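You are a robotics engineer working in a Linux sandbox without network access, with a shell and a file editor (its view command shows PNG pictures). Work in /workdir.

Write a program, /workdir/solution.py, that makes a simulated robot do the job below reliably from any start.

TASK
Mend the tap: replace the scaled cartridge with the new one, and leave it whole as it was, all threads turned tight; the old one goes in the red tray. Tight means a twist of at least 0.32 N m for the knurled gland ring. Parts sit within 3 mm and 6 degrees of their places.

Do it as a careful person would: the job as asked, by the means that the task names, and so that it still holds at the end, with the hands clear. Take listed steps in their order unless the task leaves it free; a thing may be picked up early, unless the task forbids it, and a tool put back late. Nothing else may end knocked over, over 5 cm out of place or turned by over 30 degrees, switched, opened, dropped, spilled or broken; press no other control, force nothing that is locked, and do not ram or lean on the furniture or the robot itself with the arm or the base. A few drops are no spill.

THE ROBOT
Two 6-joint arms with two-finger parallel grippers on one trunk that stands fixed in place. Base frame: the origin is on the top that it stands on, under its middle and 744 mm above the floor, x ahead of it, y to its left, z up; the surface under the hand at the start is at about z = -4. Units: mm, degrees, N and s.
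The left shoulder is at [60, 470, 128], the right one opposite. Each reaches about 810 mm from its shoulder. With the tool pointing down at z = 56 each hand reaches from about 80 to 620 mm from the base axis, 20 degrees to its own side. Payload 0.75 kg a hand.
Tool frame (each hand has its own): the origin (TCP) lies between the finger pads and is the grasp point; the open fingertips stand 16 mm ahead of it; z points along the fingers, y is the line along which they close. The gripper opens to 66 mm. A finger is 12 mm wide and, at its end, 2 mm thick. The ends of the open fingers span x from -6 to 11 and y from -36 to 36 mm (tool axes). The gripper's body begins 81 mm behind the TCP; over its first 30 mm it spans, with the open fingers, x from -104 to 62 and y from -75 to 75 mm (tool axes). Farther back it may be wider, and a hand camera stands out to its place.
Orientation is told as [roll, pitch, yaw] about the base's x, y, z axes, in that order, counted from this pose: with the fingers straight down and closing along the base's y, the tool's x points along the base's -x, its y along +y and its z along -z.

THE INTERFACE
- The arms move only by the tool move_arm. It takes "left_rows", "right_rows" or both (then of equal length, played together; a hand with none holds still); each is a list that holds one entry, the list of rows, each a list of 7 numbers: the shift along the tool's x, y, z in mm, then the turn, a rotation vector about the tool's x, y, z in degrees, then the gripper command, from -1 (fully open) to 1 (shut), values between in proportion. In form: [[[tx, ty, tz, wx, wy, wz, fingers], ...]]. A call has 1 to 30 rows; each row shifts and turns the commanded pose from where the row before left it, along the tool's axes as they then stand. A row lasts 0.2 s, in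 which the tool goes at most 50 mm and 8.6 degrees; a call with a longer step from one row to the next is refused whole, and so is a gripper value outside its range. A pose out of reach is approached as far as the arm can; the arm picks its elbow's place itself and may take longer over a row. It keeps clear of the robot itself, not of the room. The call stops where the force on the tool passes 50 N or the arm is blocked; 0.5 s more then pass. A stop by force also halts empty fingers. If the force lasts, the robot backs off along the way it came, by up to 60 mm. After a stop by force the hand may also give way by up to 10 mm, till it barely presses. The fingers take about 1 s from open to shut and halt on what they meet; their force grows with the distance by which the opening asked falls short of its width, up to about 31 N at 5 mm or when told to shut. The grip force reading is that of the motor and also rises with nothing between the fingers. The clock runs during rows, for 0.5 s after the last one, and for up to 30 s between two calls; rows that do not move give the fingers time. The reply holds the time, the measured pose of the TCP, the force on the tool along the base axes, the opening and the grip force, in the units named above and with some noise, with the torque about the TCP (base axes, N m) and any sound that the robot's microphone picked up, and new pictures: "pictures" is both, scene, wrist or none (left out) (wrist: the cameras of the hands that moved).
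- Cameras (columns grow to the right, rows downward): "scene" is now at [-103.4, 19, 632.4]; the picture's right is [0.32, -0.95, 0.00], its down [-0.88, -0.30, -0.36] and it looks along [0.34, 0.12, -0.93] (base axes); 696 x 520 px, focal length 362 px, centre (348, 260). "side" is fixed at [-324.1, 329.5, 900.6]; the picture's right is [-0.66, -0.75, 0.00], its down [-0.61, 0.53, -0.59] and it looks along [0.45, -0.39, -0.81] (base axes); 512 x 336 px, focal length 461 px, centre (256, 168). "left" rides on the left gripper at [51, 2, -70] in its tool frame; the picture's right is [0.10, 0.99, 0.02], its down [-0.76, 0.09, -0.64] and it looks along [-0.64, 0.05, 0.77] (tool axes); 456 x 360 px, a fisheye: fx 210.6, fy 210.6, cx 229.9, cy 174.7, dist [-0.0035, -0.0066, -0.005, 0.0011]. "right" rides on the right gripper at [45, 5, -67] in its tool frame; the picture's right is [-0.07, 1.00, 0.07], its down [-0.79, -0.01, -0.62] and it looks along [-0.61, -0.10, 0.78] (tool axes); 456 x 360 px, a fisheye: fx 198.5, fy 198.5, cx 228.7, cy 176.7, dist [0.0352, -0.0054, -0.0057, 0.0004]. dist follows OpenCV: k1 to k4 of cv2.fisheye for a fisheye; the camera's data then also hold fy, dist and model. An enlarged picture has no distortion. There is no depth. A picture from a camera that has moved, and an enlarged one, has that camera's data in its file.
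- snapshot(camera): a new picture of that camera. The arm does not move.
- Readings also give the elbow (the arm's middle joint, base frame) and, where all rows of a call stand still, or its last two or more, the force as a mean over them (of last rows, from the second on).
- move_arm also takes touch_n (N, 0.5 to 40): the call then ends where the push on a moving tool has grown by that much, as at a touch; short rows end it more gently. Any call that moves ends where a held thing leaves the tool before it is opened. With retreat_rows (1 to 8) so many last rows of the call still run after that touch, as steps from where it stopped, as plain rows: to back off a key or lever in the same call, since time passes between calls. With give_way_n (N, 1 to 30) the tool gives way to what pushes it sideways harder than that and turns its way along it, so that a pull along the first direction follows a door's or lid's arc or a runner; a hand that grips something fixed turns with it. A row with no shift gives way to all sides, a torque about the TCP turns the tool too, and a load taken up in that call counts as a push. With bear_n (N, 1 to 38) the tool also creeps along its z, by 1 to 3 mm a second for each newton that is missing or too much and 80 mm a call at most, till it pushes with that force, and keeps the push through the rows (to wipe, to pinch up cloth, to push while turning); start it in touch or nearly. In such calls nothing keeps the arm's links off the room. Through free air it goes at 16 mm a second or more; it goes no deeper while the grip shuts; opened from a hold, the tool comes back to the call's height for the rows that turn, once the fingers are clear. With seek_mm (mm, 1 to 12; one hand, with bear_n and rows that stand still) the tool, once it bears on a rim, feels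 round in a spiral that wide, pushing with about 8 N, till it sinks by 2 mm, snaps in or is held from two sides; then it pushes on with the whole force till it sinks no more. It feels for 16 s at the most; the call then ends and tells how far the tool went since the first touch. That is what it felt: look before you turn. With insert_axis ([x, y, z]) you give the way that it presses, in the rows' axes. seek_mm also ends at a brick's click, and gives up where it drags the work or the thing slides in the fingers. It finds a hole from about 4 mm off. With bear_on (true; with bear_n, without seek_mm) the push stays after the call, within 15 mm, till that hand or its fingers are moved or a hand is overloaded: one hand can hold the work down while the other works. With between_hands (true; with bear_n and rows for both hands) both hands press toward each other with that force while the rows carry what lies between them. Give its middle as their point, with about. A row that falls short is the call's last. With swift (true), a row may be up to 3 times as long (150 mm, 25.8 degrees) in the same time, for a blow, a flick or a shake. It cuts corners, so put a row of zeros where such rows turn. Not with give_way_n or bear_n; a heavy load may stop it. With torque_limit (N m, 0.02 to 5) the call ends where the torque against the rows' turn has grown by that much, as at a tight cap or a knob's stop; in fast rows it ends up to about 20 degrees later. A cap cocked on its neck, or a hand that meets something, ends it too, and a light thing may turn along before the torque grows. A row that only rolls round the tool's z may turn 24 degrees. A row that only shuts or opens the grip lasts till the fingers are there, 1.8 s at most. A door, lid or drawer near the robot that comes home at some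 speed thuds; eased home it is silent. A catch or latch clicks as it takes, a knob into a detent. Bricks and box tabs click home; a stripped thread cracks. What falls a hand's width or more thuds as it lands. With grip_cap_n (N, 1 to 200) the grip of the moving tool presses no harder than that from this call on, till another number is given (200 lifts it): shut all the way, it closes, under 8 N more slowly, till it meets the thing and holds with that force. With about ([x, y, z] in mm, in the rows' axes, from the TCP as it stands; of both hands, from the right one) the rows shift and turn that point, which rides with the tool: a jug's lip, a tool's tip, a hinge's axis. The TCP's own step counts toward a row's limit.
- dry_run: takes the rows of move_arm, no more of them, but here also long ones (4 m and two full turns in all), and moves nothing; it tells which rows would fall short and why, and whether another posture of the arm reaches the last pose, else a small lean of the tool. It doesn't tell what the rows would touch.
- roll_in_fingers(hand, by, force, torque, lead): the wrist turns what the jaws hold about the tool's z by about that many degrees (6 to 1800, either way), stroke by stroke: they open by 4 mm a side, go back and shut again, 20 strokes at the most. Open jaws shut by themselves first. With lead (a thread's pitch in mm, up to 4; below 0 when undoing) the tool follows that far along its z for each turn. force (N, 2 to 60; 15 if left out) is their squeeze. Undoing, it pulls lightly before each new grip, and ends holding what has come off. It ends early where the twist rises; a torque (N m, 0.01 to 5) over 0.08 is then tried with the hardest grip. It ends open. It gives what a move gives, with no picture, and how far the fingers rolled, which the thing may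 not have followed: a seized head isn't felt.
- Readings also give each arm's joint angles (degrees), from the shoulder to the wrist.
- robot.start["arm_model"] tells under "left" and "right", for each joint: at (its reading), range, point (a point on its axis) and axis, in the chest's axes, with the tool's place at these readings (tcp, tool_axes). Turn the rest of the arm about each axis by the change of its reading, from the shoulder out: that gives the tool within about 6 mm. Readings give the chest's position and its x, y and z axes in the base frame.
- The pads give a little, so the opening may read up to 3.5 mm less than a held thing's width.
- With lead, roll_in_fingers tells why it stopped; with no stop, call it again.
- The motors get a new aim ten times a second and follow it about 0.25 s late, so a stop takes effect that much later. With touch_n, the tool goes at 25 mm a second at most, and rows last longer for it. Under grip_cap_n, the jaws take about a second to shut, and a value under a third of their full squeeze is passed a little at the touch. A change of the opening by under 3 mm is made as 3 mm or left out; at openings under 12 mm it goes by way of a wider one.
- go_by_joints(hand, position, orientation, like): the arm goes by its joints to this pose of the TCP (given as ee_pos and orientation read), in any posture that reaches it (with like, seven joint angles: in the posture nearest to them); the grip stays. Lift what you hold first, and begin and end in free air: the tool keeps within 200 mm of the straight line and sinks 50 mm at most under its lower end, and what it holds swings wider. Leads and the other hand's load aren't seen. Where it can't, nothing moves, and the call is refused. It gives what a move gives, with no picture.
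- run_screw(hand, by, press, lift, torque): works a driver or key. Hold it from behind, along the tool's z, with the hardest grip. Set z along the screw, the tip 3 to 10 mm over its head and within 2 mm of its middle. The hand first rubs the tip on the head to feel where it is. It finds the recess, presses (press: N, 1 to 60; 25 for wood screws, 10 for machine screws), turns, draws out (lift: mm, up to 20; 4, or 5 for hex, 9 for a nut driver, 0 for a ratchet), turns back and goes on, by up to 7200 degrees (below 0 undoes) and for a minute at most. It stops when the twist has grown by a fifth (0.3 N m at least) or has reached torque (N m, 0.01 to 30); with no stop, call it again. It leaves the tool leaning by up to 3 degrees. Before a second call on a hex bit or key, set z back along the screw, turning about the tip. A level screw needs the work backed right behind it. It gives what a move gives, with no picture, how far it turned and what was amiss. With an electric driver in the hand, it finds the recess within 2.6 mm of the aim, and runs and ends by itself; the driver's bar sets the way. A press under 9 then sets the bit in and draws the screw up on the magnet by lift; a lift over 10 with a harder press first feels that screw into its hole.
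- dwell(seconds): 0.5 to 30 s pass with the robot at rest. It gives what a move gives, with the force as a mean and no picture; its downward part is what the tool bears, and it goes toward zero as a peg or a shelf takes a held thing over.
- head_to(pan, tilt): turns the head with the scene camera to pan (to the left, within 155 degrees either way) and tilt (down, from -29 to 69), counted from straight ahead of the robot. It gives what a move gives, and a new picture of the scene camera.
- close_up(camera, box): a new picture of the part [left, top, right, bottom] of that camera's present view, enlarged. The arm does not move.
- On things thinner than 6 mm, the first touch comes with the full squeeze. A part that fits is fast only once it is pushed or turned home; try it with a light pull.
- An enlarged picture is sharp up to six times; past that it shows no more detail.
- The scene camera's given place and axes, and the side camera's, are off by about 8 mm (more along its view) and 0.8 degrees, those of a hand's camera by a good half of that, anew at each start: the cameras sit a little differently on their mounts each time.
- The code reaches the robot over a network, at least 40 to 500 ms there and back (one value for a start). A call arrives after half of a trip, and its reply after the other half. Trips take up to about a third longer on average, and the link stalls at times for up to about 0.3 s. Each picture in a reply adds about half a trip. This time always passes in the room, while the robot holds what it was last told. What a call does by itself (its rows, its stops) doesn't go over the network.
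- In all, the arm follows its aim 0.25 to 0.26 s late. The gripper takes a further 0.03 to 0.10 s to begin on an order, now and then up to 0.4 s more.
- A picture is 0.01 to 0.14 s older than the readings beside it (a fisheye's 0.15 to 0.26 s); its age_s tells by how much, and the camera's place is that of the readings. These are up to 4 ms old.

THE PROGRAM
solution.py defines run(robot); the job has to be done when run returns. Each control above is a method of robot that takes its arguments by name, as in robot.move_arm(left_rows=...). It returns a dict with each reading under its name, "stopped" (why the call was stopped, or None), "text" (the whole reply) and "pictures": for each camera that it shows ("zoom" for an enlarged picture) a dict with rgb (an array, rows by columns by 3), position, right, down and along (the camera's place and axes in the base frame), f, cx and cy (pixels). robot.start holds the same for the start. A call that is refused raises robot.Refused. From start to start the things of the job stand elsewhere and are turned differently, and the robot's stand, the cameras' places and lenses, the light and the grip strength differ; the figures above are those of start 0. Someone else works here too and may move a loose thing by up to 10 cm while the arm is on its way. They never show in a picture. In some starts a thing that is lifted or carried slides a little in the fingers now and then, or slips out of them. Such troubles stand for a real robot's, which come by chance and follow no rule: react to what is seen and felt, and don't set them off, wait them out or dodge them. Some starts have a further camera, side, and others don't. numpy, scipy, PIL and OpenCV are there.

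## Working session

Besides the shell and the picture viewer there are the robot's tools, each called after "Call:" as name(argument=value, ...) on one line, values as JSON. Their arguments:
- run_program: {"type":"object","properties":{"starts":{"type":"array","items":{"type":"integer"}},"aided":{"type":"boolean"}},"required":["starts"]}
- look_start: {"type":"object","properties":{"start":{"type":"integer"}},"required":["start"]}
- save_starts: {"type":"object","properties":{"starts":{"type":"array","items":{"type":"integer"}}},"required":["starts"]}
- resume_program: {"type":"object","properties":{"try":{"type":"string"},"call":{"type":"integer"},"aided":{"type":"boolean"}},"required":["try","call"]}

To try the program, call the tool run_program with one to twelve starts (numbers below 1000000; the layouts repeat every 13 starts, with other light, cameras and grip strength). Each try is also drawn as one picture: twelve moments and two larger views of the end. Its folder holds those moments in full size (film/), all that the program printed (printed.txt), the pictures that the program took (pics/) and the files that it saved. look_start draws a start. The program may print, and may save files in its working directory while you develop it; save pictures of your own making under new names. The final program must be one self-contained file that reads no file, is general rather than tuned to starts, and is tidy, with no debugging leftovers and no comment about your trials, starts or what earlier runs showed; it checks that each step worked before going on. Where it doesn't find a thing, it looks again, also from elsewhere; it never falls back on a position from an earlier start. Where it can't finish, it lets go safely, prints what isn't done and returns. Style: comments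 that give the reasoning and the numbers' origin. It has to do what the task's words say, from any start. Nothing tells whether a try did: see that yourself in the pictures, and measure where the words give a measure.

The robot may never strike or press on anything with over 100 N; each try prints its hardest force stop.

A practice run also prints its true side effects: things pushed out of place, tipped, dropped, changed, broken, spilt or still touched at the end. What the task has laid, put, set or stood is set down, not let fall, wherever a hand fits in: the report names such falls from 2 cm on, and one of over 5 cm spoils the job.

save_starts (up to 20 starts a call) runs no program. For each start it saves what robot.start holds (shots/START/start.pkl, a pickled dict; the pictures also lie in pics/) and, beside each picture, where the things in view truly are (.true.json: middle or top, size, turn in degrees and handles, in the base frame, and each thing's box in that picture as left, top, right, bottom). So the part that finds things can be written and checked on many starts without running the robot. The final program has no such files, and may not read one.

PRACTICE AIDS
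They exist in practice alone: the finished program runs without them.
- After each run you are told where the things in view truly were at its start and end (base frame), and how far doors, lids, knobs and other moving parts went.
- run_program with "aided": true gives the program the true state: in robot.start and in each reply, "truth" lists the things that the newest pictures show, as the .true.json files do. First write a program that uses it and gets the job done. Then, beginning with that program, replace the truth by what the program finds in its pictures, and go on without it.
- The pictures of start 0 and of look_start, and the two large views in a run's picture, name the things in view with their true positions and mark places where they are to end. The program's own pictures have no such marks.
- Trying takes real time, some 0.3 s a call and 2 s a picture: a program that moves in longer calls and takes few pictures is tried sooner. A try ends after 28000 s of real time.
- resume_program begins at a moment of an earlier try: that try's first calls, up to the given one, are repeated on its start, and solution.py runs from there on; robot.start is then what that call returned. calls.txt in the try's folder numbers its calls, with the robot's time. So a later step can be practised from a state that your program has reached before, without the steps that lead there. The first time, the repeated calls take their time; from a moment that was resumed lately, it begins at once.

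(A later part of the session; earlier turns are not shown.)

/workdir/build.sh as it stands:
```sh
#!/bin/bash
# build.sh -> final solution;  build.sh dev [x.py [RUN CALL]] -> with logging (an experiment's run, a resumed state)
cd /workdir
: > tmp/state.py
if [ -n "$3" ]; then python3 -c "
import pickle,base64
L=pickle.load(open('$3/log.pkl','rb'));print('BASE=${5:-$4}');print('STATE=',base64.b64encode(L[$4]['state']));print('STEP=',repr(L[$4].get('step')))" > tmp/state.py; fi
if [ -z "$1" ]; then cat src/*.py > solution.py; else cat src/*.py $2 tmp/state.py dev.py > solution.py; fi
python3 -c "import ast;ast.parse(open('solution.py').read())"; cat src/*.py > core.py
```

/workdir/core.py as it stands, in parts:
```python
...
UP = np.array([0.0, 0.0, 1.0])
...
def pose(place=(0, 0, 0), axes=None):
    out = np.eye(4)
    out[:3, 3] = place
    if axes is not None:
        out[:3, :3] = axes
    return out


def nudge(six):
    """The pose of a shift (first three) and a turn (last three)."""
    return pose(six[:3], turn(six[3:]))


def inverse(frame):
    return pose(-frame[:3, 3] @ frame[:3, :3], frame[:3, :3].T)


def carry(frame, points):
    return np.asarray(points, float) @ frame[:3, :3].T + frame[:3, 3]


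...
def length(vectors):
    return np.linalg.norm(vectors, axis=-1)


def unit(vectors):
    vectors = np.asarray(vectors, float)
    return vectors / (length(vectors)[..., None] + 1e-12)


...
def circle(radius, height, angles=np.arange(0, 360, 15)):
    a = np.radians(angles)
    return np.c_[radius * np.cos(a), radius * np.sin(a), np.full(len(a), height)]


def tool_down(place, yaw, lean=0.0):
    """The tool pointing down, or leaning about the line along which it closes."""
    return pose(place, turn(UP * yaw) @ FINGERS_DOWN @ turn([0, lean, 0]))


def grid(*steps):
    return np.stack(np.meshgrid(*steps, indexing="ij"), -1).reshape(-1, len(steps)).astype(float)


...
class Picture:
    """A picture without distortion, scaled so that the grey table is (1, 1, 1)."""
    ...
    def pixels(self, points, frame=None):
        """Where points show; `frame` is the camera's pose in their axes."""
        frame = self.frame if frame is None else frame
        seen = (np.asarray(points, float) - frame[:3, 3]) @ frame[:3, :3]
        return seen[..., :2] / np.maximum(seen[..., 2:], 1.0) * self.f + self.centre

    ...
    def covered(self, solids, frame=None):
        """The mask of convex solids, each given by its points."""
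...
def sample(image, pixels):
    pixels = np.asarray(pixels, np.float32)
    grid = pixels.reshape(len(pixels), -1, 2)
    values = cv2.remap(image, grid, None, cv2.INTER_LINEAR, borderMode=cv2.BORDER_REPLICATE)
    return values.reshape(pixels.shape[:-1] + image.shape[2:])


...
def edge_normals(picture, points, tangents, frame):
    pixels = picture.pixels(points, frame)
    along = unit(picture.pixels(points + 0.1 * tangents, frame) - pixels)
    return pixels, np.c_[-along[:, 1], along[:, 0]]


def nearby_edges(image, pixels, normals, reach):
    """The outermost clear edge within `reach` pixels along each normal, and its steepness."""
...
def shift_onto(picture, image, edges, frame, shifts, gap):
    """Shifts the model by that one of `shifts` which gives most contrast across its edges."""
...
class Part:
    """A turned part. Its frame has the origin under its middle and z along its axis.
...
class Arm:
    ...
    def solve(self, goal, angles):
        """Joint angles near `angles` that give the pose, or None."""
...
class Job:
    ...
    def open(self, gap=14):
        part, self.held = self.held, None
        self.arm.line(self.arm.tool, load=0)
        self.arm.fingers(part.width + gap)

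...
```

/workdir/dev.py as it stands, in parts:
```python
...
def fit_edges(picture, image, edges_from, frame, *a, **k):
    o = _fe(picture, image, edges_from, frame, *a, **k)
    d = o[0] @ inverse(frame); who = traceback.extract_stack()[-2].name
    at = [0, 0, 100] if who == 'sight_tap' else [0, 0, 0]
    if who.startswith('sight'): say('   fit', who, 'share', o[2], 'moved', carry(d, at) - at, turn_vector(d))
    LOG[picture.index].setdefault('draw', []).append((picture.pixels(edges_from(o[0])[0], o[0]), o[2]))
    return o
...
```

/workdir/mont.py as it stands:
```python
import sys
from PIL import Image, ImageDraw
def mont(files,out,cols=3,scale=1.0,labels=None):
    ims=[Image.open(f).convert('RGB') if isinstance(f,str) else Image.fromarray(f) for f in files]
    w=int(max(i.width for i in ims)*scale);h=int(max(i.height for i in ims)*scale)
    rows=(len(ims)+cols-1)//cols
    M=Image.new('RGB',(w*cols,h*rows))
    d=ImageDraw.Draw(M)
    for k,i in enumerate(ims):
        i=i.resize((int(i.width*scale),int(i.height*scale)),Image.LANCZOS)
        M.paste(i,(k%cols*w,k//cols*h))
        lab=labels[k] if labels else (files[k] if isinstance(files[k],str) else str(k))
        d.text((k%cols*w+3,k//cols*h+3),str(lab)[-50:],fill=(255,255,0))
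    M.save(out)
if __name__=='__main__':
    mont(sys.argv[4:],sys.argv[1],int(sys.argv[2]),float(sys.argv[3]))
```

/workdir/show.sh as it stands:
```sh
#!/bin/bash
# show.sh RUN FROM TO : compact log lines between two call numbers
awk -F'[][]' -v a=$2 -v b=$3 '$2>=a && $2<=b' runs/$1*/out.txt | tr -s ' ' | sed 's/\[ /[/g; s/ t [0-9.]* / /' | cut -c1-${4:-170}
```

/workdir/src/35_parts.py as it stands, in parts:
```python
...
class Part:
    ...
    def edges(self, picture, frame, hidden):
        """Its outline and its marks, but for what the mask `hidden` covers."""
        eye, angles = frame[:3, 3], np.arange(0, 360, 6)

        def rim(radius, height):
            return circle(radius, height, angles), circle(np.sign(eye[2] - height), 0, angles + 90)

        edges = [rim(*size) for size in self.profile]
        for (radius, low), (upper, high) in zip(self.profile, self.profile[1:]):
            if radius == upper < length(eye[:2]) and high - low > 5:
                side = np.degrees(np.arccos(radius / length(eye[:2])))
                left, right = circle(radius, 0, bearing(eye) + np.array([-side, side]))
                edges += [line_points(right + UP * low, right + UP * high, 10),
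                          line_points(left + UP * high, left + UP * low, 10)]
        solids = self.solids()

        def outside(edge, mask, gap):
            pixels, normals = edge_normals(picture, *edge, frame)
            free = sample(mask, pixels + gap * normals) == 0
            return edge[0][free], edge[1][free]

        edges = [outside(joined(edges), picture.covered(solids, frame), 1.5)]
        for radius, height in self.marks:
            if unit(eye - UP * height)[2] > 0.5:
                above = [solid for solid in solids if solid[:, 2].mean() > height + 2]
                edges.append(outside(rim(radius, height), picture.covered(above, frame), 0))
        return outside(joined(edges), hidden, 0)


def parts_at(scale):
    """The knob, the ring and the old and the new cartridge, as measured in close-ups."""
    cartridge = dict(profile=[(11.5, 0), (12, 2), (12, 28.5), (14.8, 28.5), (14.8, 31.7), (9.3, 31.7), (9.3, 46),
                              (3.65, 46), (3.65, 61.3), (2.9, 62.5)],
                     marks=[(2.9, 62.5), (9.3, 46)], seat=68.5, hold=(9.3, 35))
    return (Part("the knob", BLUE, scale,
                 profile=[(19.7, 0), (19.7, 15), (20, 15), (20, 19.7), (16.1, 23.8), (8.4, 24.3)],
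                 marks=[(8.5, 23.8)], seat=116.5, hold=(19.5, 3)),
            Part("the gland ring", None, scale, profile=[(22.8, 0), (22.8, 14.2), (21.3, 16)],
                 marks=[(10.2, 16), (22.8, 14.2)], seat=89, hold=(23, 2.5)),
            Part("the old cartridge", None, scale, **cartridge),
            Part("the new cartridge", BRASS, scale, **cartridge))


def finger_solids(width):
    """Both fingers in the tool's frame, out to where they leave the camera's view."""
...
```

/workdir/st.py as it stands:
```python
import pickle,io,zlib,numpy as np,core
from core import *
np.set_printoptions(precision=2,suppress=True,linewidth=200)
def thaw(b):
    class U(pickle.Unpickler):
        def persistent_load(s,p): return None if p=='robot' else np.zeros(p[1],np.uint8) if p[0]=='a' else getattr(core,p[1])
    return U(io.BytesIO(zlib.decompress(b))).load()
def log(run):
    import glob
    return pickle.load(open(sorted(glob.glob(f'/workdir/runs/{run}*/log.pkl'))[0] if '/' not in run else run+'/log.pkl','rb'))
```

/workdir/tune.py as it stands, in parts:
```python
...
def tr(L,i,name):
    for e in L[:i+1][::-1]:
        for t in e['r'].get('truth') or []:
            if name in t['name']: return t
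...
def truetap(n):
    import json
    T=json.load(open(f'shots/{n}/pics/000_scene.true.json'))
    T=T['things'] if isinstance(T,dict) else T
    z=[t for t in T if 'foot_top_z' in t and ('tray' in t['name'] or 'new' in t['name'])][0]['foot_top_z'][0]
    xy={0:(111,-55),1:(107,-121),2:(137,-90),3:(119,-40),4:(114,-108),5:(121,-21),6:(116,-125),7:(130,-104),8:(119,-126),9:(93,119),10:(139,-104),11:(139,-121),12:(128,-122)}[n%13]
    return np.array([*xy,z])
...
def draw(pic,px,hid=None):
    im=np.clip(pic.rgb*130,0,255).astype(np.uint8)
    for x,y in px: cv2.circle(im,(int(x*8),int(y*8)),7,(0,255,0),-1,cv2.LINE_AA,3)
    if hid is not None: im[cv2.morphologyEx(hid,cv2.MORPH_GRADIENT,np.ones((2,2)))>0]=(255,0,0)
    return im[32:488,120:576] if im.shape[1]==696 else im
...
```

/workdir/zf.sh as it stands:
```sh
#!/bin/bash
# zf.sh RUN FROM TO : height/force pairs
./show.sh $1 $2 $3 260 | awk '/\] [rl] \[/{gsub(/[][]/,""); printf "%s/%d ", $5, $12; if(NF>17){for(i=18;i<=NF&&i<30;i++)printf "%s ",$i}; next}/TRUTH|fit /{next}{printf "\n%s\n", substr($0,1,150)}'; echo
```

View /workdir/tmp/a.png

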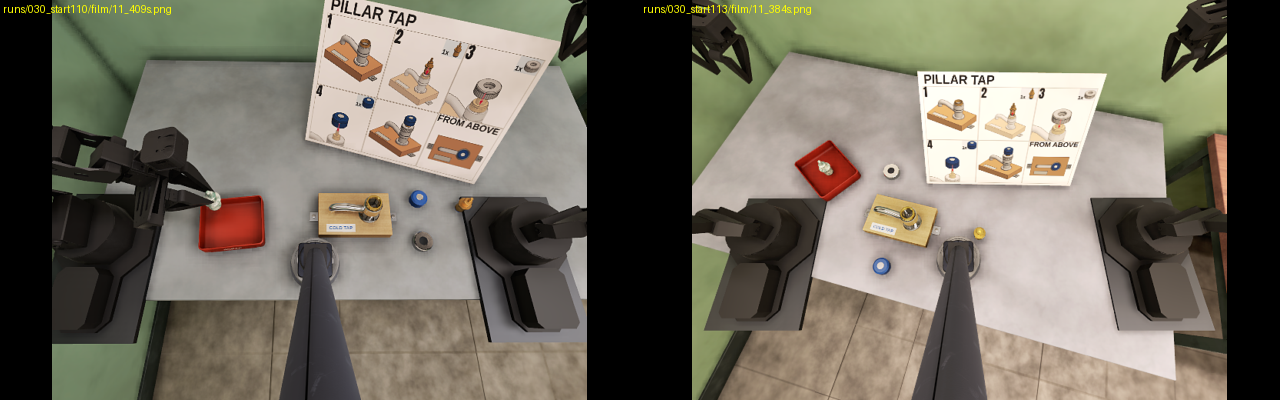

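```bash
cd /workdir && cat > q.py <<'E'
from st import *
L=log('030_start107')
job=thaw([e for e in L if e.get('step')=='bin_old'][0]['state'])
a=job.arms['left']; a.offsets=a.offsets*0
for lean in (0,-10,-20):
  for z in (50,110,185):
    o=[]
    for r in (210,250,300,450,480,500,520,540,560,580,600):
        g=tool_down([60,470-r,z],-90,lean)
        q=a.solve(g,np.array([-90,10,100,0,70,0.]))
        o.append('%d:%s'%(r,'-' if q is None else '%d/%d'%(q[1],q[2])))
    print(lean,z,*o)
print(a.ranges, a.points, a.at)
E
python3 q.py; cat tune.py
```

```text
0 50 210:-16/143 250:-8/136 300:0/126 450:24/90 480:29/81 500:33/74 520:37/67 540:42/59 560:47/49 580:55/35 600:-
0 110 210:-23/136 250:-15/129 300:-6/120 450:20/84 480:26/75 500:30/68 520:35/60 540:40/50 560:47/38 580:- 600:-
0 185 210:-27/124 250:-19/118 300:-10/109 450:18/73 480:24/63 500:29/55 520:35/44 540:44/29 560:- 580:- 600:-
-10 50 210:-23/150 250:-14/143 300:-5/133 450:18/100 480:23/92 500:27/86 520:30/80 540:34/73 560:39/65 580:43/57 600:49/46
-10 110 210:-31/142 250:-22/136 300:-12/127 450:14/94 480:19/86 500:23/80 520:27/73 540:31/66 560:36/58 580:42/48 600:49/34
-10 185 210:-35/130 250:-26/124 300:-16/116 450:11/84 480:17/75 500:21/69 520:26/61 540:31/53 560:37/42 580:46/25 600:-
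-20 50 210:-29/156 250:-20/150 300:-10/141 450:14/109 480:19/101 500:22/96 520:25/91 540:29/85 560:32/78 580:36/71 600:41/63
-20 110 210:-38/148 250:-28/142 300:-18/134 450:8/104 480:14/96 500:17/91 520:21/85 540:25/79 560:29/72 580:33/65 600:38/57
-20 185 210:-42/135 250:-33/130 300:-23/123 450:5/94 480:10/86 500:14/81 520:18/75 540:22/68 560:27/61 580:32/52 600:39/41
[[-175.  175.]
 [-104.   70.]
 [   2.  178.]
 [-175.  175.]
 [-105.  126.]
 [-175.  175.]] [[ 60.  470.   80. ]
 [ 60.  470.  128. ]
 [157.2 290.2 355.6]
 [243.5 130.6 439.7]
 [286.7  50.8 481.7]
 [286.   52.  377. ]] [-61.6   30.7   34.44  -0.02 115.61 -61.56]
from st import *
from mont import mont
def tr(L,i,name):
    for e in L[:i+1][::-1]:
        for t in e['r'].get('truth') or []:
            if name in t['name']: return t
V={'knob':[('006_start1',[38,41,51,61,65]),('009_start1',[236])],
   'ring':[('009_start1',[210,212,215,217,220,221,223,235,236])],
   'scaled':[('009_start1',[224,227,229,234,238,240,252]),('014_start1',[270,273])],
   'new':[('014_start1',[277]),('015_start1',[53,58])]+[(f'016_start{k}/',[-1]) for k in(0,2,3,4,5,6,7,9,11)]}
def truetap(n):
    import json
    T=json.load(open(f'shots/{n}/pics/000_scene.true.json'))
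    T=T['things'] if isinstance(T,dict) else T
    z=[t for t in T if 'foot_top_z' in t and ('tray' in t['name'] or 'new' in t['name'])][0]['foot_top_z'][0]
    xy={0:(111,-55),1:(107,-121),2:(137,-90),3:(119,-40),4:(114,-108),5:(121,-21),6:(116,-125),7:(130,-104),8:(119,-126),9:(93,119),10:(139,-104),11:(139,-121),12:(128,-122)}[n%13]
    return np.array([*xy,z])
def views(name):
    for r,ix in V[name]:
        L=log('runs/'+r)
        for i in ix:
            i%=len(L);e=L[i]
            if 'frame' not in e: print('no',i);continue
            t=tr(L,i,name if name!='scaled' else 'old')or tr(L,i,'scaled');pic=Picture(e['r']['pictures']['zoom'],e['frame'])
            P=pose([*t['centre'][:2],t['foot_top_z'][0]])
            cam=e['k']['camera']
            P[:3,3]+=e['tap'][:3,3]-truetap(int(r.split('start')[1].strip('/')))
            hid=np.zeros(pic.value.shape,np.uint8)
            if cam!='scene':
                hid=cv2.dilate(pic.covered([carry(e['tools'][cam],s) for s in finger_solids(e['widths'][cam])]),np.ones((13,13),np.uint8))
            yield f'{r[:3]} {i}',pic,P,hid,e,t
def draw(pic,px,hid=None):
    im=np.clip(pic.rgb*130,0,255).astype(np.uint8)
    for x,y in px: cv2.circle(im,(int(x*8),int(y*8)),7,(0,255,0),-1,cv2.LINE_AA,3)
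    if hid is not None: im[cv2.morphologyEx(hid,cv2.MORPH_GRADIENT,np.ones((2,2)))>0]=(255,0,0)
    return im[32:488,120:576] if im.shape[1]==696 else im
if __name__=='__main__':
    import sys
    ims=[];lab=[]
    for name in sys.argv[1:]:
      for l,pic,P,hid,e,t in views(name):
        part=parts_at(e['scale'])[list(V).index(name)]
        F=inverse(P)@pic.frame
        F=shift_onto(pic,pic.rgb,part.edges(pic,F,hid),F,grid(*[np.arange(-4,4.1,.5)]*2,[0]),3)
        F,inf,sh=fit_edges(pic,pic.rgb,lambda f:part.edges(pic,f,hid),F,[3,3,1,1,1,.01],(6,4,3))
        Q=pic.frame@inverse(F)
        print(l,e['k']['camera'],round(e['scale'],3),round(sh,2),Q[:3,3]-P[:3,3],turn_vector(Q),t['tilt'],'z',(Q[2,3]-e['tap'][2,3])/e['scale'])
        ims.append(draw(pic,pic.pixels(part.edges(pic,F,hid)[0],F),hid));lab.append(l)
    mont(ims,'tmp/a.png',4,.8,lab)
```

```bash
cd /workdir && cat > q.py <<'E'
from st import *
import json
from mont import mont
for n in range(13):
    T=json.load(open(f'shots/{n}/pics/000_scene.true.json')); T=T['things'] if isinstance(T,dict) else T
    t=[t for t in T if 'leaf' in t['name']]
    if t: print(n,{k:v for k,v in t[0].items() if k in('centre','top','size','yaw','tilt')})
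ims=[]
for s in (104,105,106,107,108,109,110,112,113,114,116):
    L=log(f'030_start{s}')
    i=[i for i,e in enumerate(L) if e.get('step')=='pull_knob'][0]
    e=[e for e in L[i:] if e['k'].get('camera')=='scene'][0]
    pic=Picture(e['r']['pictures']['zoom'],e['frame'])
    xs,ys=np.arange(420,-100,-2),np.arange(450,-450,-2)
    px=pic.pixels(grid(xs,ys,[e['tap'][2,3]])).reshape(len(xs),len(ys),2)
    im=np.clip(sample(pic.rgb,px)*130,0,255).astype(np.uint8)
    for y in(470,-470): cv2.circle(im,((450-y)//2,180),515//2,(255,255,0),1)
    ims.append(im)
mont(ims,'tmp/a.png',3,1,[s%13 for s in (104,105,106,107,108,109,110,112,113,114,116)])
E
rm tmp/a.png; python3 q.py | sed 's/\.0//g'
```

```text
0 {'centre': [316, -243, 121], 'size': [396, 182, 250], 'yaw': -82, 'tilt': 0}
1 {'centre': [336, -167, 132], 'size': [442, 203, 279], 'yaw': -92, 'tilt': 0}
2 {'centre': [358, -244, 125], 'size': [427, 196, 270], 'yaw': -69, 'tilt': 0}
3 {'centre': [324, -73, 126], 'size': [401, 184, 253], 'yaw': -104, 'tilt': 0}
4 {'centre': [342, -169, 121], 'size': [414, 190, 262], 'yaw': -84, 'tilt': 0}
5 {'centre': [328, -225, 120], 'size': [405, 186, 256], 'yaw': -85, 'tilt': 0}
6 {'centre': [369, -219, 133], 'size': [453, 208, 286], 'yaw': -107, 'tilt': 0}
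7 {'centre': [363, -194, 123], 'size': [403, 185, 254], 'yaw': -70, 'tilt': 0}
8 {'centre': [379, -125, 123], 'size': [412, 189, 260], 'yaw': -105, 'tilt': 0}
10 {'centre': [437, -69, 131], 'size': [431, 198, 272], 'yaw': -69, 'tilt': 0}
11 {'centre': [359, -267, 131], 'size': [420, 193, 265], 'yaw': -89, 'tilt': 0}
12 {'centre': [401, -256, 136], 'size': [432, 198, 273], 'yaw': -109, 'tilt': 0}
```

View /workdir/tmp/a.png

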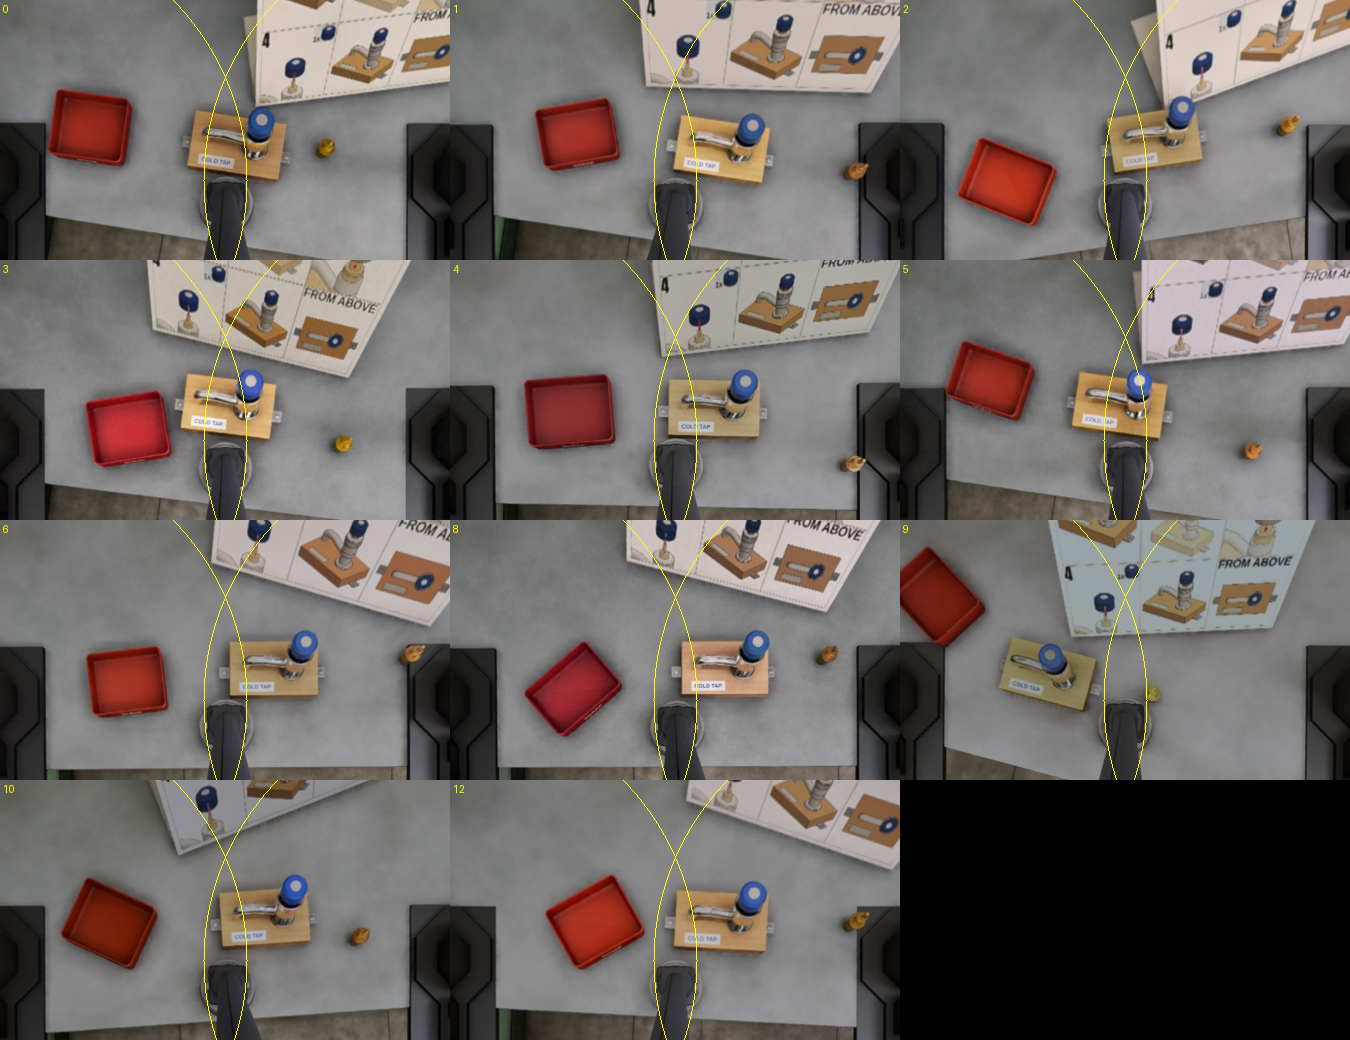

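```bash
cd /workdir && for s in 107 108 116; do a=$(grep "===== screw" runs/030_start$s/out.txt | tr -dc 0-9); b=$(grep "===== push" runs/030_start$s/out.txt | tr -dc 0-9); echo "## $s"; ./show.sh 030_start$s $a $b 260 | sed -n '/left/,$p' | awk '/\] [rl] \[/{gsub(/[][]/,""); if($17>10) printf "%s/%d/%s%s ", $5, $8, $14, (NF>17?"!":""); else printf "| "}' | sed 's/\(| \)\+/| /g'; echo; ./zf.sh 030_start$s $((b+18)) 999 | grep -v "survey\|cpu\|^$" | cut -c1-330; done
```

```text
## 107
114./-63/0.03 113.9/-63/0.0 | 115.7/-127/0.03 114.6/-63/0.1 114.6/-63/-0.02 | 114.9/-123/-0.09 114.1/-53/0.13 114./-62/0.09 114./-63/-0.02 | 114./-123/0.0 113.6/-53/0.11 113.6/-63/0.14 113.5/-63/0.02 | 110.5/-127/0.03 109.7/-63/0.06 109.7/-63/-0.05 | 109.7/-123/-0.04 108.8/140/-0.27! 108.8/141/-0.16 | 110.5/-127/0.02 110.5/-128/0.33 110.5/-131/0.4 110.5/-134/0.44 110.5/-137/0.55 110.5/-139/0.53 110.6/-143/0.61 110.8/-143/-0.16 | 
191./-8 184.2/-8 
[421] SEE the knob share 0.86 moved [2.5 0.1 0.02] [0.02 0.33] centre [112. -32.5 178. ] tilt 0.6 ([116.0, -34.0, 176.0], 1)
154.1/3 154.4/3 154.7/3 
[425] SEE the knob share 0.83 moved [0.04 0.05 0.08] [0.15 -0.25] centre [115. -38.2 148.6] tilt 0.2 ([118.0, -39.0, 147.0], 0)
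151.2/3 150.4/5 149./2 149./6 146.5/4 145.7/2 
[431] left 0.12
[432] SEE the knob share 0.87 moved [0.07 -0.24 -0.05] [-0.16 0.01] centre [115.5 -37.6 139.6] tilt 0.3 ([119.0, -39.0, 138.0], 0)
143.8/0 142./4 140.5/4 139.8/0 139.2/5 139.2/9 138.9/16 139./9 139./14 
[441] left 4.33
139.3/-7 139.2/1 188.1/-8 330.6/7 
## 108
102.7/-63/0.08 102.8/-73/0.06 102.9/-73/0.02 | 107./-128/-0.06 106.8/-63/0.03 106.8/-73/0.02 106.7/-73/-0.07 | 105.4/-128/0.05 103.4/-62/0.07 103.4/-73/0.01 103.5/-72/-0.02 | 103.6/-134/-0.01 103.2/-73/0.0 103.2/-73/-0.04 | 103.3/-134/0.04 103./-34/-0.56! 103.1/-33/-0.56 | 101.3/-125/-0.03 101.3/-126/0.62 101.4/-125/-0.5 | 
10.2/0 
[399] SEE the knob share 0.84 moved [-0.1 0.1 0.9] [-0.24 0.33] centre [170.9 -233.3 3.6] tilt 0.4 ([171.0, -233.0, 3.0], 0)
10.2/1 24.9/-11 
[402] SEE the knob share 0.85 moved [0.64 0.01 0.53] [0.49 -0.18] centre [175.2 -231.1 17.9] tilt 0.5 ([175.0, -231.0, 18.0], 0)
175.8/-8 171.4/-6 
[407] SEE the knob share 0.8 moved [0.03 0.04 0.11] [0.19 -0.2 ] centre [104.5 -114.6 164.5] tilt 0.6 ([104.0, -114.0, 164.0], 1)
144.6/17 144.8/-2 145.4/-5 146.8/-7 149./-6 144.9/3 148.5/-5 
[415] SEE the knob share 0.82 moved [0.14 -0.09 -0.14] [-0.26 -0.16] centre [114.4 -108.1 141.5] tilt 0.2 ([114.0, -109.0, 141.0], 0)
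144.8/3 143.5/6 141.5/6 139.4/5 136.4/2 
[420] left -1.16
[421] SEE the knob share 0.8 moved [-0.12 0.02 0.08] [0.03 0.09] centre [113.7 -108.5 129.5] tilt 0.3 ([114.0, -109.0, 130.0], 0)
132.4/2 130.3/6 129.5/14 heard: snap 129.5/13 129.5/13 129.3/19 129.3/20 
[428] left 2.72
129.5/5 129.3/2 177.4/-9 334.5/-7 
## 116
113./-70/0.03 113./-70/0.01 | 116.8/-131/-0.07 115.9/-70/0.07 115.9/-70/-0.04 | 117./-131/-0.03 116.3/-70/0.06 116.4/-70/-0.02 | 114.1/-131/0.01 112.9/-70/0.14 112.9/-70/-0.03 | 112.8/-131/-0.05 112.8/-173/-0.05! 112.8/-173/0.01 | 112.5/-130/0.08 112.5/-133/0.1 112.5/-135/0.27 112.5/-137/0.37 112.5/-140/0.44 112.6/-143/0.59 112.6/-143/-0.12 | 
186.4/-7 184.6/-3 
[368] SEE the knob share 0.77 moved [-0.36 0.2 0.38] [0.46 0.15] centre [130.6 -120.8 177. ] tilt 0.8 ([128.0, -120.0, 175.0], 1)
161./6 160.7/4 
[371] SEE the knob share 0.84 moved [0.27 -0.16 -0.32] [-0.38 -0.05] centre [131.7 -121.8 152.8] tilt 0.5 ([128.0, -121.0, 151.0], 0)
160.6/5 158.8/5 158.8/4 157.2/5 155.7/2 154.4/4 153.7/4 152.1/2 152.1/5 150.7/5 150./5 150./3 149./1 
[384] left -0.54
[385] SEE the knob share 0.87 moved [-0.08 -0.02 0.06] [0.01 0.03] centre [131.7 -121.8 141.1] tilt 0.4 ([128.0, -121.0, 139.0], 0)
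149./3 146.8/5 146.5/5 144.5/5 144.1/2 143.6/5 143.1/7 142.8/9 142.8/13 142.7/20 
[395] left 4.16
142.9/0 142.9/-2 183.1/-7 328.1/-7 
```

```bash
cd /workdir && for s in 104 105 106 107 108 109 110 112 113 114 116; do echo -n "$s: "; grep -h "heard\|=====" runs/030_start$s/out.txt | sed 's/^\(\[[0-9]*\]\).*heard:/\1/; s/.*===== \(....\).*/<\1>/' | tr '\n' ' '; echo; done; python3 - <<'E'
from st import *
for s in (107,108,116):
    L=log(f'030_start{s}')
    print(s,[[ (t['name'][:4],t['centre'][2],t.get('foot_top_z')) for t in e['r']['truth'] if 'knob' in t['name'] or 'ring' in t['name']][:2] for e in (L[0],L[-1])])
E
for s in 107 116 114; do a=$(grep "===== pull" runs/030_start$s/out.txt | tr -dc 0-9); ./zf.sh 030_start$s $((a+7)) $((a+22)) | head -1; done
```

```text
104: <look> <pull> [38] pop <undo> <loos> <bin_> <inse> 
105: <look> <pull> [38] pop <undo> <loos> <bin_> 
106: <look> <pull> [39] pop <undo> 
107: <look> <pull> [40] pop <undo> <loos> <bin_> <inse> <scre> <push> 
108: <look> <pull> [35] pop <undo> <loos> <bin_> <inse> <scre> <push> [424] snap 
109: <look> <pull> [39] pop <undo> <loos> <bin_> <inse> <scre> <push> 
110: <look> <pull> [37] pop <undo> <loos> <bin_> 
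112: <look> <pull> [33] pop <undo> <loos> 
113: <look> <pull> [40] pop <undo> <loos> <bin_> <inse> 
114: <look> <pull> [39] pop <undo> <loos> 
116: <look> <pull> [34] pop <undo> <loos> <bin_> <inse> <scre> <push> 
107 [[('knur', 99.0, [91.0, 107.0]), ('blue', 130.0, [117.0, 142.0])], [('knur', 98.0, [90.0, 106.0]), ('blue', 131.0, [118.0, 143.0])]]
108 [[('knur', 90.0, [82.0, 98.0]), ('blue', 122.0, [110.0, 135.0])], [('knur', 90.0, [82.0, 98.0]), ('blue', 122.0, [110.0, 135.0])]]
116 [[('knur', 100.0, [92.0, 108.0]), ('blue', 132.0, [119.0, 145.0])], [('knur', 99.0, [91.0, 108.0]), ('blue', 133.0, [121.0, 146.0])]]
137.4/6 137.1/13 137./-6 137./-8 137./-10 137.1/-9 137./-16 146.1/-4 heard: pop 147./-5 148.7/-6 150.7/-6 151./-5 152.5/-7 153.8/-7 154.5/-8 
139.7/2 138.1/0 138.1/-5 139.3/-7 139.3/0 139.3/-9 140.4/0 heard: pop 143.6/-8 145.7/-8 146.3/-2 148./-6 149.8/-9 150.9/-7 153.8/-7 154.3/-8 159./-5 
130.1/7 128.8/7 128.8/-17 128.9/-17 128.9/-16 128.9/-20 137./-8 heard: pop 138.1/-7 139.6/-8 142.2/-10 143.6/-3 144.1/-9 147.2/-9 147.4/-3 147.4/-2 
```

```bash
cd /workdir && cp -r src src_030 && python3 - <<'E'
import re
s=open('src/35_parts.py').read()
s=s.replace('''        eye, angles = frame[:3, 3], np.arange(0, 360, 6)

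        def rim(radius, height):
            return''','''        eye = frame[:3, 3]

        def rim(radius, height):
            angles = np.arange(0, 360, 75 / radius)  # a point every 1.3 mm
            return''')
open('src/35_parts.py','w').write(s)
E
./build.sh dev; cat > refit.py <<'E'
from tune import *
import sys,glob
KEY={'the old cartridge':'scaled','the new cartridge':'new','the knob':'knob','the gland ring':'ring'}
def collect(runs):
    D=[]
    for d in runs:
        L=log(d);n=int(d.split('start')[1])
        t0=[t for t in L[0]['r']['truth'] if 'foot_top_z' in t and ('tray' in t['name'] or 'new' in t['name'])][0]['foot_top_z'][0]
        tt=np.array([*truetap(n%13)[:2],t0])
        for i,e in enumerate(L):
            if 'see' in e and e['see'][3]>0.3:
                name,f0,f1,sh,sp,side=e['see'][:6];cam=e['k']['camera']
                pic=Picture(e['r']['pictures']['zoom'],e['frame'])
                hid=np.zeros(pic.value.shape,np.uint8)
                if cam!='scene': hid=cv2.dilate(pic.covered([carry(e['tools'][cam],s) for s in finger_solids(e['widths'][cam])]),np.ones((13,13),np.uint8))
                t=tr(L,i,KEY[name])
                D.append(dict(l=f'{n}:{i}',name=name,pic=pic,hid=hid,f0=f0,f1=f1,sh=sh,sp=sp,scale=e['scale'],cam=cam,true=np.array(t['centre'])+e['tap'][:3,3]-tt,tilt=t['tilt'],neartap=length(f1[:2,3]-e['tap'][:2,3])<25,kind='scene' if cam=='scene' else 'stand' if sp[2]<1 else 'held'))
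    return D
def refit(d,part):
    pic,hid=d['pic'],d['hid'];F=inverse(d['f0'])@pic.frame
    st=np.arange(-6,6.1,.5);s2=np.linspace(-12,12,31)
    F=shift_onto(pic,pic.rgb,part.edges(pic,F,hid),F,grid(st,[0],st) if d['kind']=='held' else grid(s2,s2,[0]),4)
    F,_,sh=fit_edges(pic,pic.rgb,lambda f:part.edges(pic,f,hid),F,d['sp'],(10,7,5))
    return pic.frame@inverse(F),sh,F
if __name__=='__main__':
    D=collect(sorted(glob.glob('runs/030_*')));R={}
    for d in D:
        part=[p for p in parts_at(d['scale']) if p.name==d['name']][0]
        Q,sh,F=refit(d,part);d['F']=F;d['part']=part;d['sh2']=sh
        toward=unit((d['pic'].frame[:3,3]-Q[:3,3])*[1,1,0])
        er=carry(Q,UP*part.height/2)-d['true']
        R.setdefault((KEY[d['name']],d['kind'],d['neartap']),[]).append([d['sh'],sh,er@toward,er[2],np.degrees(Q[:3,2]@toward)])
    for k,v in sorted(R.items()):
        v=np.array(v);print(*k,len(v),'min',v.min(0)[:2],'mean',v.mean(0),'sd',v.std(0)[2:])
    W=sorted(D,key=lambda d:d['sh2'])[:8]
    mont([draw(d['pic'],d['pic'].pixels(d['part'].edges(d['pic'],d['F'],d['hid'])[0],d['F'])) for d in W],'tmp/a.png',4,.75,[d['l']+' %.2f'%d['sh2'] for d in W])
E
rm tmp/a.png; python3 refit.py
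```

```text
knob held False 15 min [0.71 0.76] mean [ 0.87  0.86  0.06 -0.89  0.33] sd [1.48 0.92 0.39]
knob held True 23 min [0.75 0.72] mean [ 0.83  0.82  0.09 -0.5  -0.17] sd [0.61 0.78 0.43]
knob scene False 4 min [0.75 0.73] mean [ 0.8   0.78 -0.25  0.56 -0.02] sd [0.59 0.54 0.09]
knob stand False 12 min [0.84 0.82] mean [ 0.88  0.86 -0.05 -0.19 -0.08] sd [1.65 0.69 0.13]
new held False 4 min [0.72 0.74] mean [0.75 0.8  0.22 0.53 2.05] sd [2.24 0.85 0.38]
new held True 8 min [0.58 0.5 ] mean [ 0.66  0.67  0.55  0.41 -0.74] sd [0.24 1.06 1.39]
new scene False 6 min [0.45 0.46] mean [0.53 0.5  0.07 0.41 0.46] sd [1.18 0.71 0.22]
new stand False 12 min [0.59 0.57] mean [0.69 0.69 0.93 0.99 0.61] sd [2.21 0.86 0.32]
ring held False 14 min [0.79 0.62] mean [ 0.88  0.87 -0.48 -1.08 -0.15] sd [2.14 1.06 0.98]
ring held True 18 min [0.75 0.73] mean [ 0.82  0.81 -0.1  -0.78  0.59] sd [0.4  0.86 0.57]
ring scene False 4 min [0.69 0.62] mean [ 0.76  0.7  -0.23 -0.46 -0.2 ] sd [0.49 0.82 0.41]
ring stand False 12 min [0.71 0.72] mean [ 0.83  0.81 -0.34 -1.43  0.03] sd [1.92 0.69 0.14]
scaled held False 6 min [0.58 0.77] mean [0.71 0.81 2.28 1.37 0.21] sd [1.46 1.46 0.9 ]
scaled held True 7 min [0.35 0.51] mean [ 0.64  0.73  2.22  1.19 -0.61] sd [0.85 0.92 3.15]
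```

View /workdir/tmp/a.png

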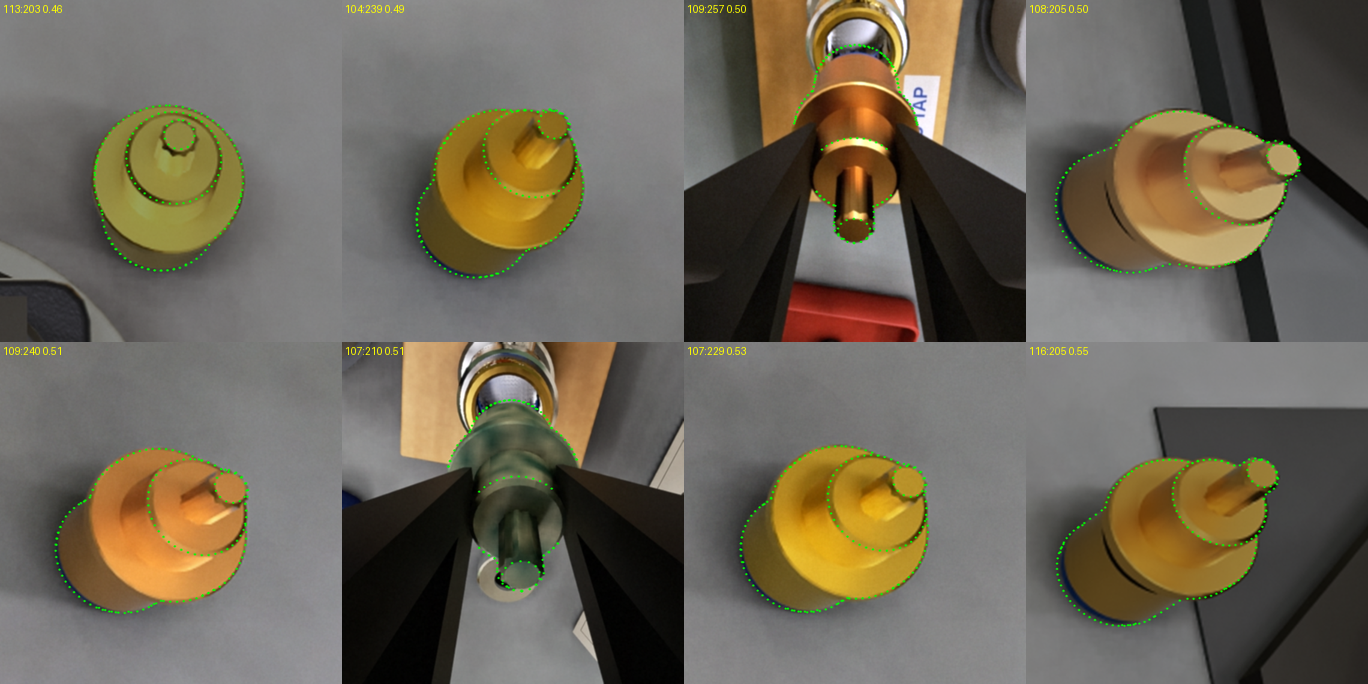

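```bash
cd /workdir && cat > tune3.py <<'E'
from refit import *
name=sys.argv[1]
def make(p,scale):
    if name=='ring': pr=[(p[4],p[5]),(p[4],p[0]),(p[1],p[2])];mk=[(p[3],p[2]),(p[4],p[0])]
    if name=='cart': pr=[(p[0],p[11]),(p[0],p[2]),(p[9],p[2]),(p[9],p[3]),(p[4],p[3]),(p[4],p[5]),(p[6],p[5]),(p[6],p[7]),(p[8],p[10])];mk=[(p[8],p[10]),(p[1],p[12])]
    return Part('',None,scale,pr,mk,0,(1,1))
p=np.array({'ring':[14.2,21.3,16,10.2,22.8,0]}.get(name,[11.2,8.8,28.5,31.7,9.3,46,3.65,61.3,2.9,14.8,62.5,0,46.5]))
D=[d for d in collect(sorted(glob.glob('runs/030_*'))) if name in d['name'] and d['sh']>.44]
for d in D: d['F']=inverse(d['f1'] if d['kind']=='held' else pose([*d['f1'][:2,3],d['f0'][2,3]]))@d['pic'].frame
p0=p.copy()
for it in range(7):
    A=np.eye(len(p))*30;b=(p0-p)*30;S={}
    for d in D:
        pic,hid,F=d['pic'],d['hid'],d['F'];part=make(p,d['scale'])
        sp=np.array([3,3,.5,.05,.05,.01]) if d['kind']!='held' else np.array([3,3,3,1,1,.01])
        if d['kind']=='scene': sp[2]=.01
        F,inf,sh=fit_edges(pic,pic.rgb,lambda f:part.edges(pic,f,hid),F,sp,(10,7,5) if it==0 else (5,));d['F']=F
        Q=pic.frame@inverse(F);S.setdefault(d['kind']+str(d['neartap']),[]).append([sh,carry(Q,UP*31.25*d['scale'] if name=='cart' else UP*8)[2]-d['true'][2]])
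        if sh<.4: continue
        pts,tg=part.edges(pic,F,hid);px,nm=edge_normals(pic,pts,tg,F);fo,st=nearby_edges(pic.rgb,px,nm,7)
        r=((fo-px)*nm).sum(1);w=(st>.025)/(1+(r/2)**2)
        rz=np.c_[length(pts[:,:2]),pts[:,2]];allr=np.vstack([part.profile,part.marks])
        k=length(rz[:,None]-allr).argmin(1);onrim=length(rz-allr[k])<1e-6
        k=np.where(onrim,k,abs(rz[:,:1]-part.profile[:,0]).argmin(1))
        J=[]
        for j in range(len(p)):
            q=make(p+.01*np.eye(len(p))[j],d['scale']);dd=(np.vstack([q.profile,q.marks])-allr)[k]
            J.append(((pic.pixels(pts+np.c_[unit(pts[:,:2])*dd[:,:1],dd[:,1]*onrim],F)-px)*nm).sum(1)/.01)
        J=np.array(J).T;K=np.array([((pic.pixels(pts,nudge(.01*a)@F)-px)*nm).sum(1)/.01 for a in np.eye(6)]).T
        M=np.diag(w)-(K*w[:,None])@np.linalg.inv(K.T*w@K+np.diag(1/sp**2))@(K.T*w)
        A+=J.T@M@J;b+=J.T@M@r
    p=p+np.linalg.solve(A,b)
    if it%2==0: print(p)
for k,v in S.items(): print(k,np.min(v,0)[0].round(2),np.mean(v,0),np.std(v,0))
E
python3 tune3.py cart; python3 tune3.py ring; python3 - <<'E'
import json
for n in (0,1,3):
    T=json.load(open(f'/workdir/shots/{n}/pics/000_scene.true.json')); T=T['things'] if isinstance(T,dict) else T
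    print([(t['name'][:5],t['size']) for t in T if 'leaf' not in t['name']])
E
```

```text
[11.54  9.18 28.5  31.61  9.44 45.8   3.61 61.07  3.09 14.92 62.03  0.68 46.24]
[11.8   9.49 28.55 31.53  9.59 45.75  3.65 61.    3.44 15.1  61.6   1.04 46.  ]
[11.87  9.56 28.74 31.54  9.61 45.92  3.68 61.09  3.55 15.17 61.62  1.11 46.08]
[11.89  9.57 28.87 31.51  9.59 46.03  3.68 61.08  3.58 15.19 61.63  1.14 46.11]
heldTrue 0.61 [ 0.73 -0.46] [0.06 0.91]
heldFalse 0.41 [0.78 0.15] [0.13 1.81]
sceneFalse 0.56 [ 0.7  -0.38] [0.08 0.57]
standFalse 0.7 [ 0.77 -0.89] [0.05 1.07]
[14.19 21.33 15.9  10.23 22.81 -0.01]
[14.2  21.31 15.89 10.23 22.81 -0.01]
[14.21 21.29 15.9  10.23 22.81 -0.01]
[14.21 21.29 15.9  10.23 22.81 -0.02]
heldTrue 0.74 [ 0.82 -0.81] [0.04 0.85]
heldFalse 0.81 [ 0.9  -0.82] [0.04 0.85]
sceneFalse 0.6 [ 0.7  -0.75] [0.06 0.43]
standFalse 0.72 [ 0.81 -1.59] [0.07 0.71]
[('new c', [32.0, 32.0, 65.0]), ('knurl', [47.0, 47.0, 17.0]), ('blue ', [41.0, 41.0, 26.0]), ('red t', [128.0, 110.0]), ('red t', [141.0, 125.0, 30.0])]
[('new c', [31.0, 31.0, 63.0]), ('knurl', [46.0, 46.0, 16.0]), ('blue ', [40.0, 40.0, 25.0]), ('red t', [130.0, 99.0])]
[('new c', [31.0, 31.0, 63.0]), ('knurl', [46.0, 46.0, 16.0]), ('blue ', [40.0, 40.0, 25.0]), ('red t', [132.0, 109.0]), ('red t', [146.0, 123.0, 31.0])]
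```

```bash
cd /workdir && cat > q.py <<'E'
from tune import *
ims=[];lab=[]
for r in ('030_start104','030_start107','030_start108','030_start109','030_start113','030_start116','028_start7'):
    L=log(r)
    i=[i for i,e in enumerate(L) if e.get('step')=='insert_new'][0]
    i=[j for j in range(i,len(L)) if L[j]['k'].get('camera')=='scene'][0];e=L[i]
    pic=Picture(e['r']['pictures']['zoom'],e['frame'])
    row=[]
    for n in ('scaled','ring'):
        x,y=pic.pixels(tr(L,i,n)['centre']).astype(int)
        row.append(cv2.resize(np.clip(pic.rgb[y-30:y+30,x-30:x+30]*130,0,255).astype(np.uint8),(180,180),interpolation=cv2.INTER_CUBIC))
        if n=='scaled': print(r,[np.percentile(a[y-5:y+6,x-5:x+6],[10,50,90]).round(2) for a in (pic.hue,pic.saturation,pic.value)])
    ims.append(np.vstack(row));lab.append(r[9:])
mont(ims,'tmp/a.png',7,1,lab)
E
rm tmp/a.png; python3 q.py
```

```text
030_start104 [array([ 51.39,  65.26, 101.38]), array([0.08, 0.11, 0.14]), array([1.07, 1.29, 1.49])]
030_start107 [array([ 59.09, 101.66, 137.9 ]), array([0.09, 0.12, 0.16]), array([1.14, 1.41, 1.71])]
030_start108 [array([ 61.32,  87.06, 117.09]), array([0.04, 0.09, 0.13]), array([0.9 , 1.13, 1.39])]
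030_start109 [array([ 12.58,  82.52, 115.25]), array([0.06, 0.13, 0.4 ]), array([0.97, 1.2 , 1.55])]
030_start113 [array([ 68.86,  89.08, 119.09]), array([0.06, 0.1 , 0.12]), array([0.9 , 1.01, 1.16])]
030_start116 [array([47.08, 66.14, 99.12]), array([0.04, 0.08, 0.12]), array([0.92, 1.11, 1.3 ])]
028_start7 [array([42.16, 64.1 , 96.92]), array([0.07, 0.09, 0.14]), array([1.  , 1.26, 1.56])]
```

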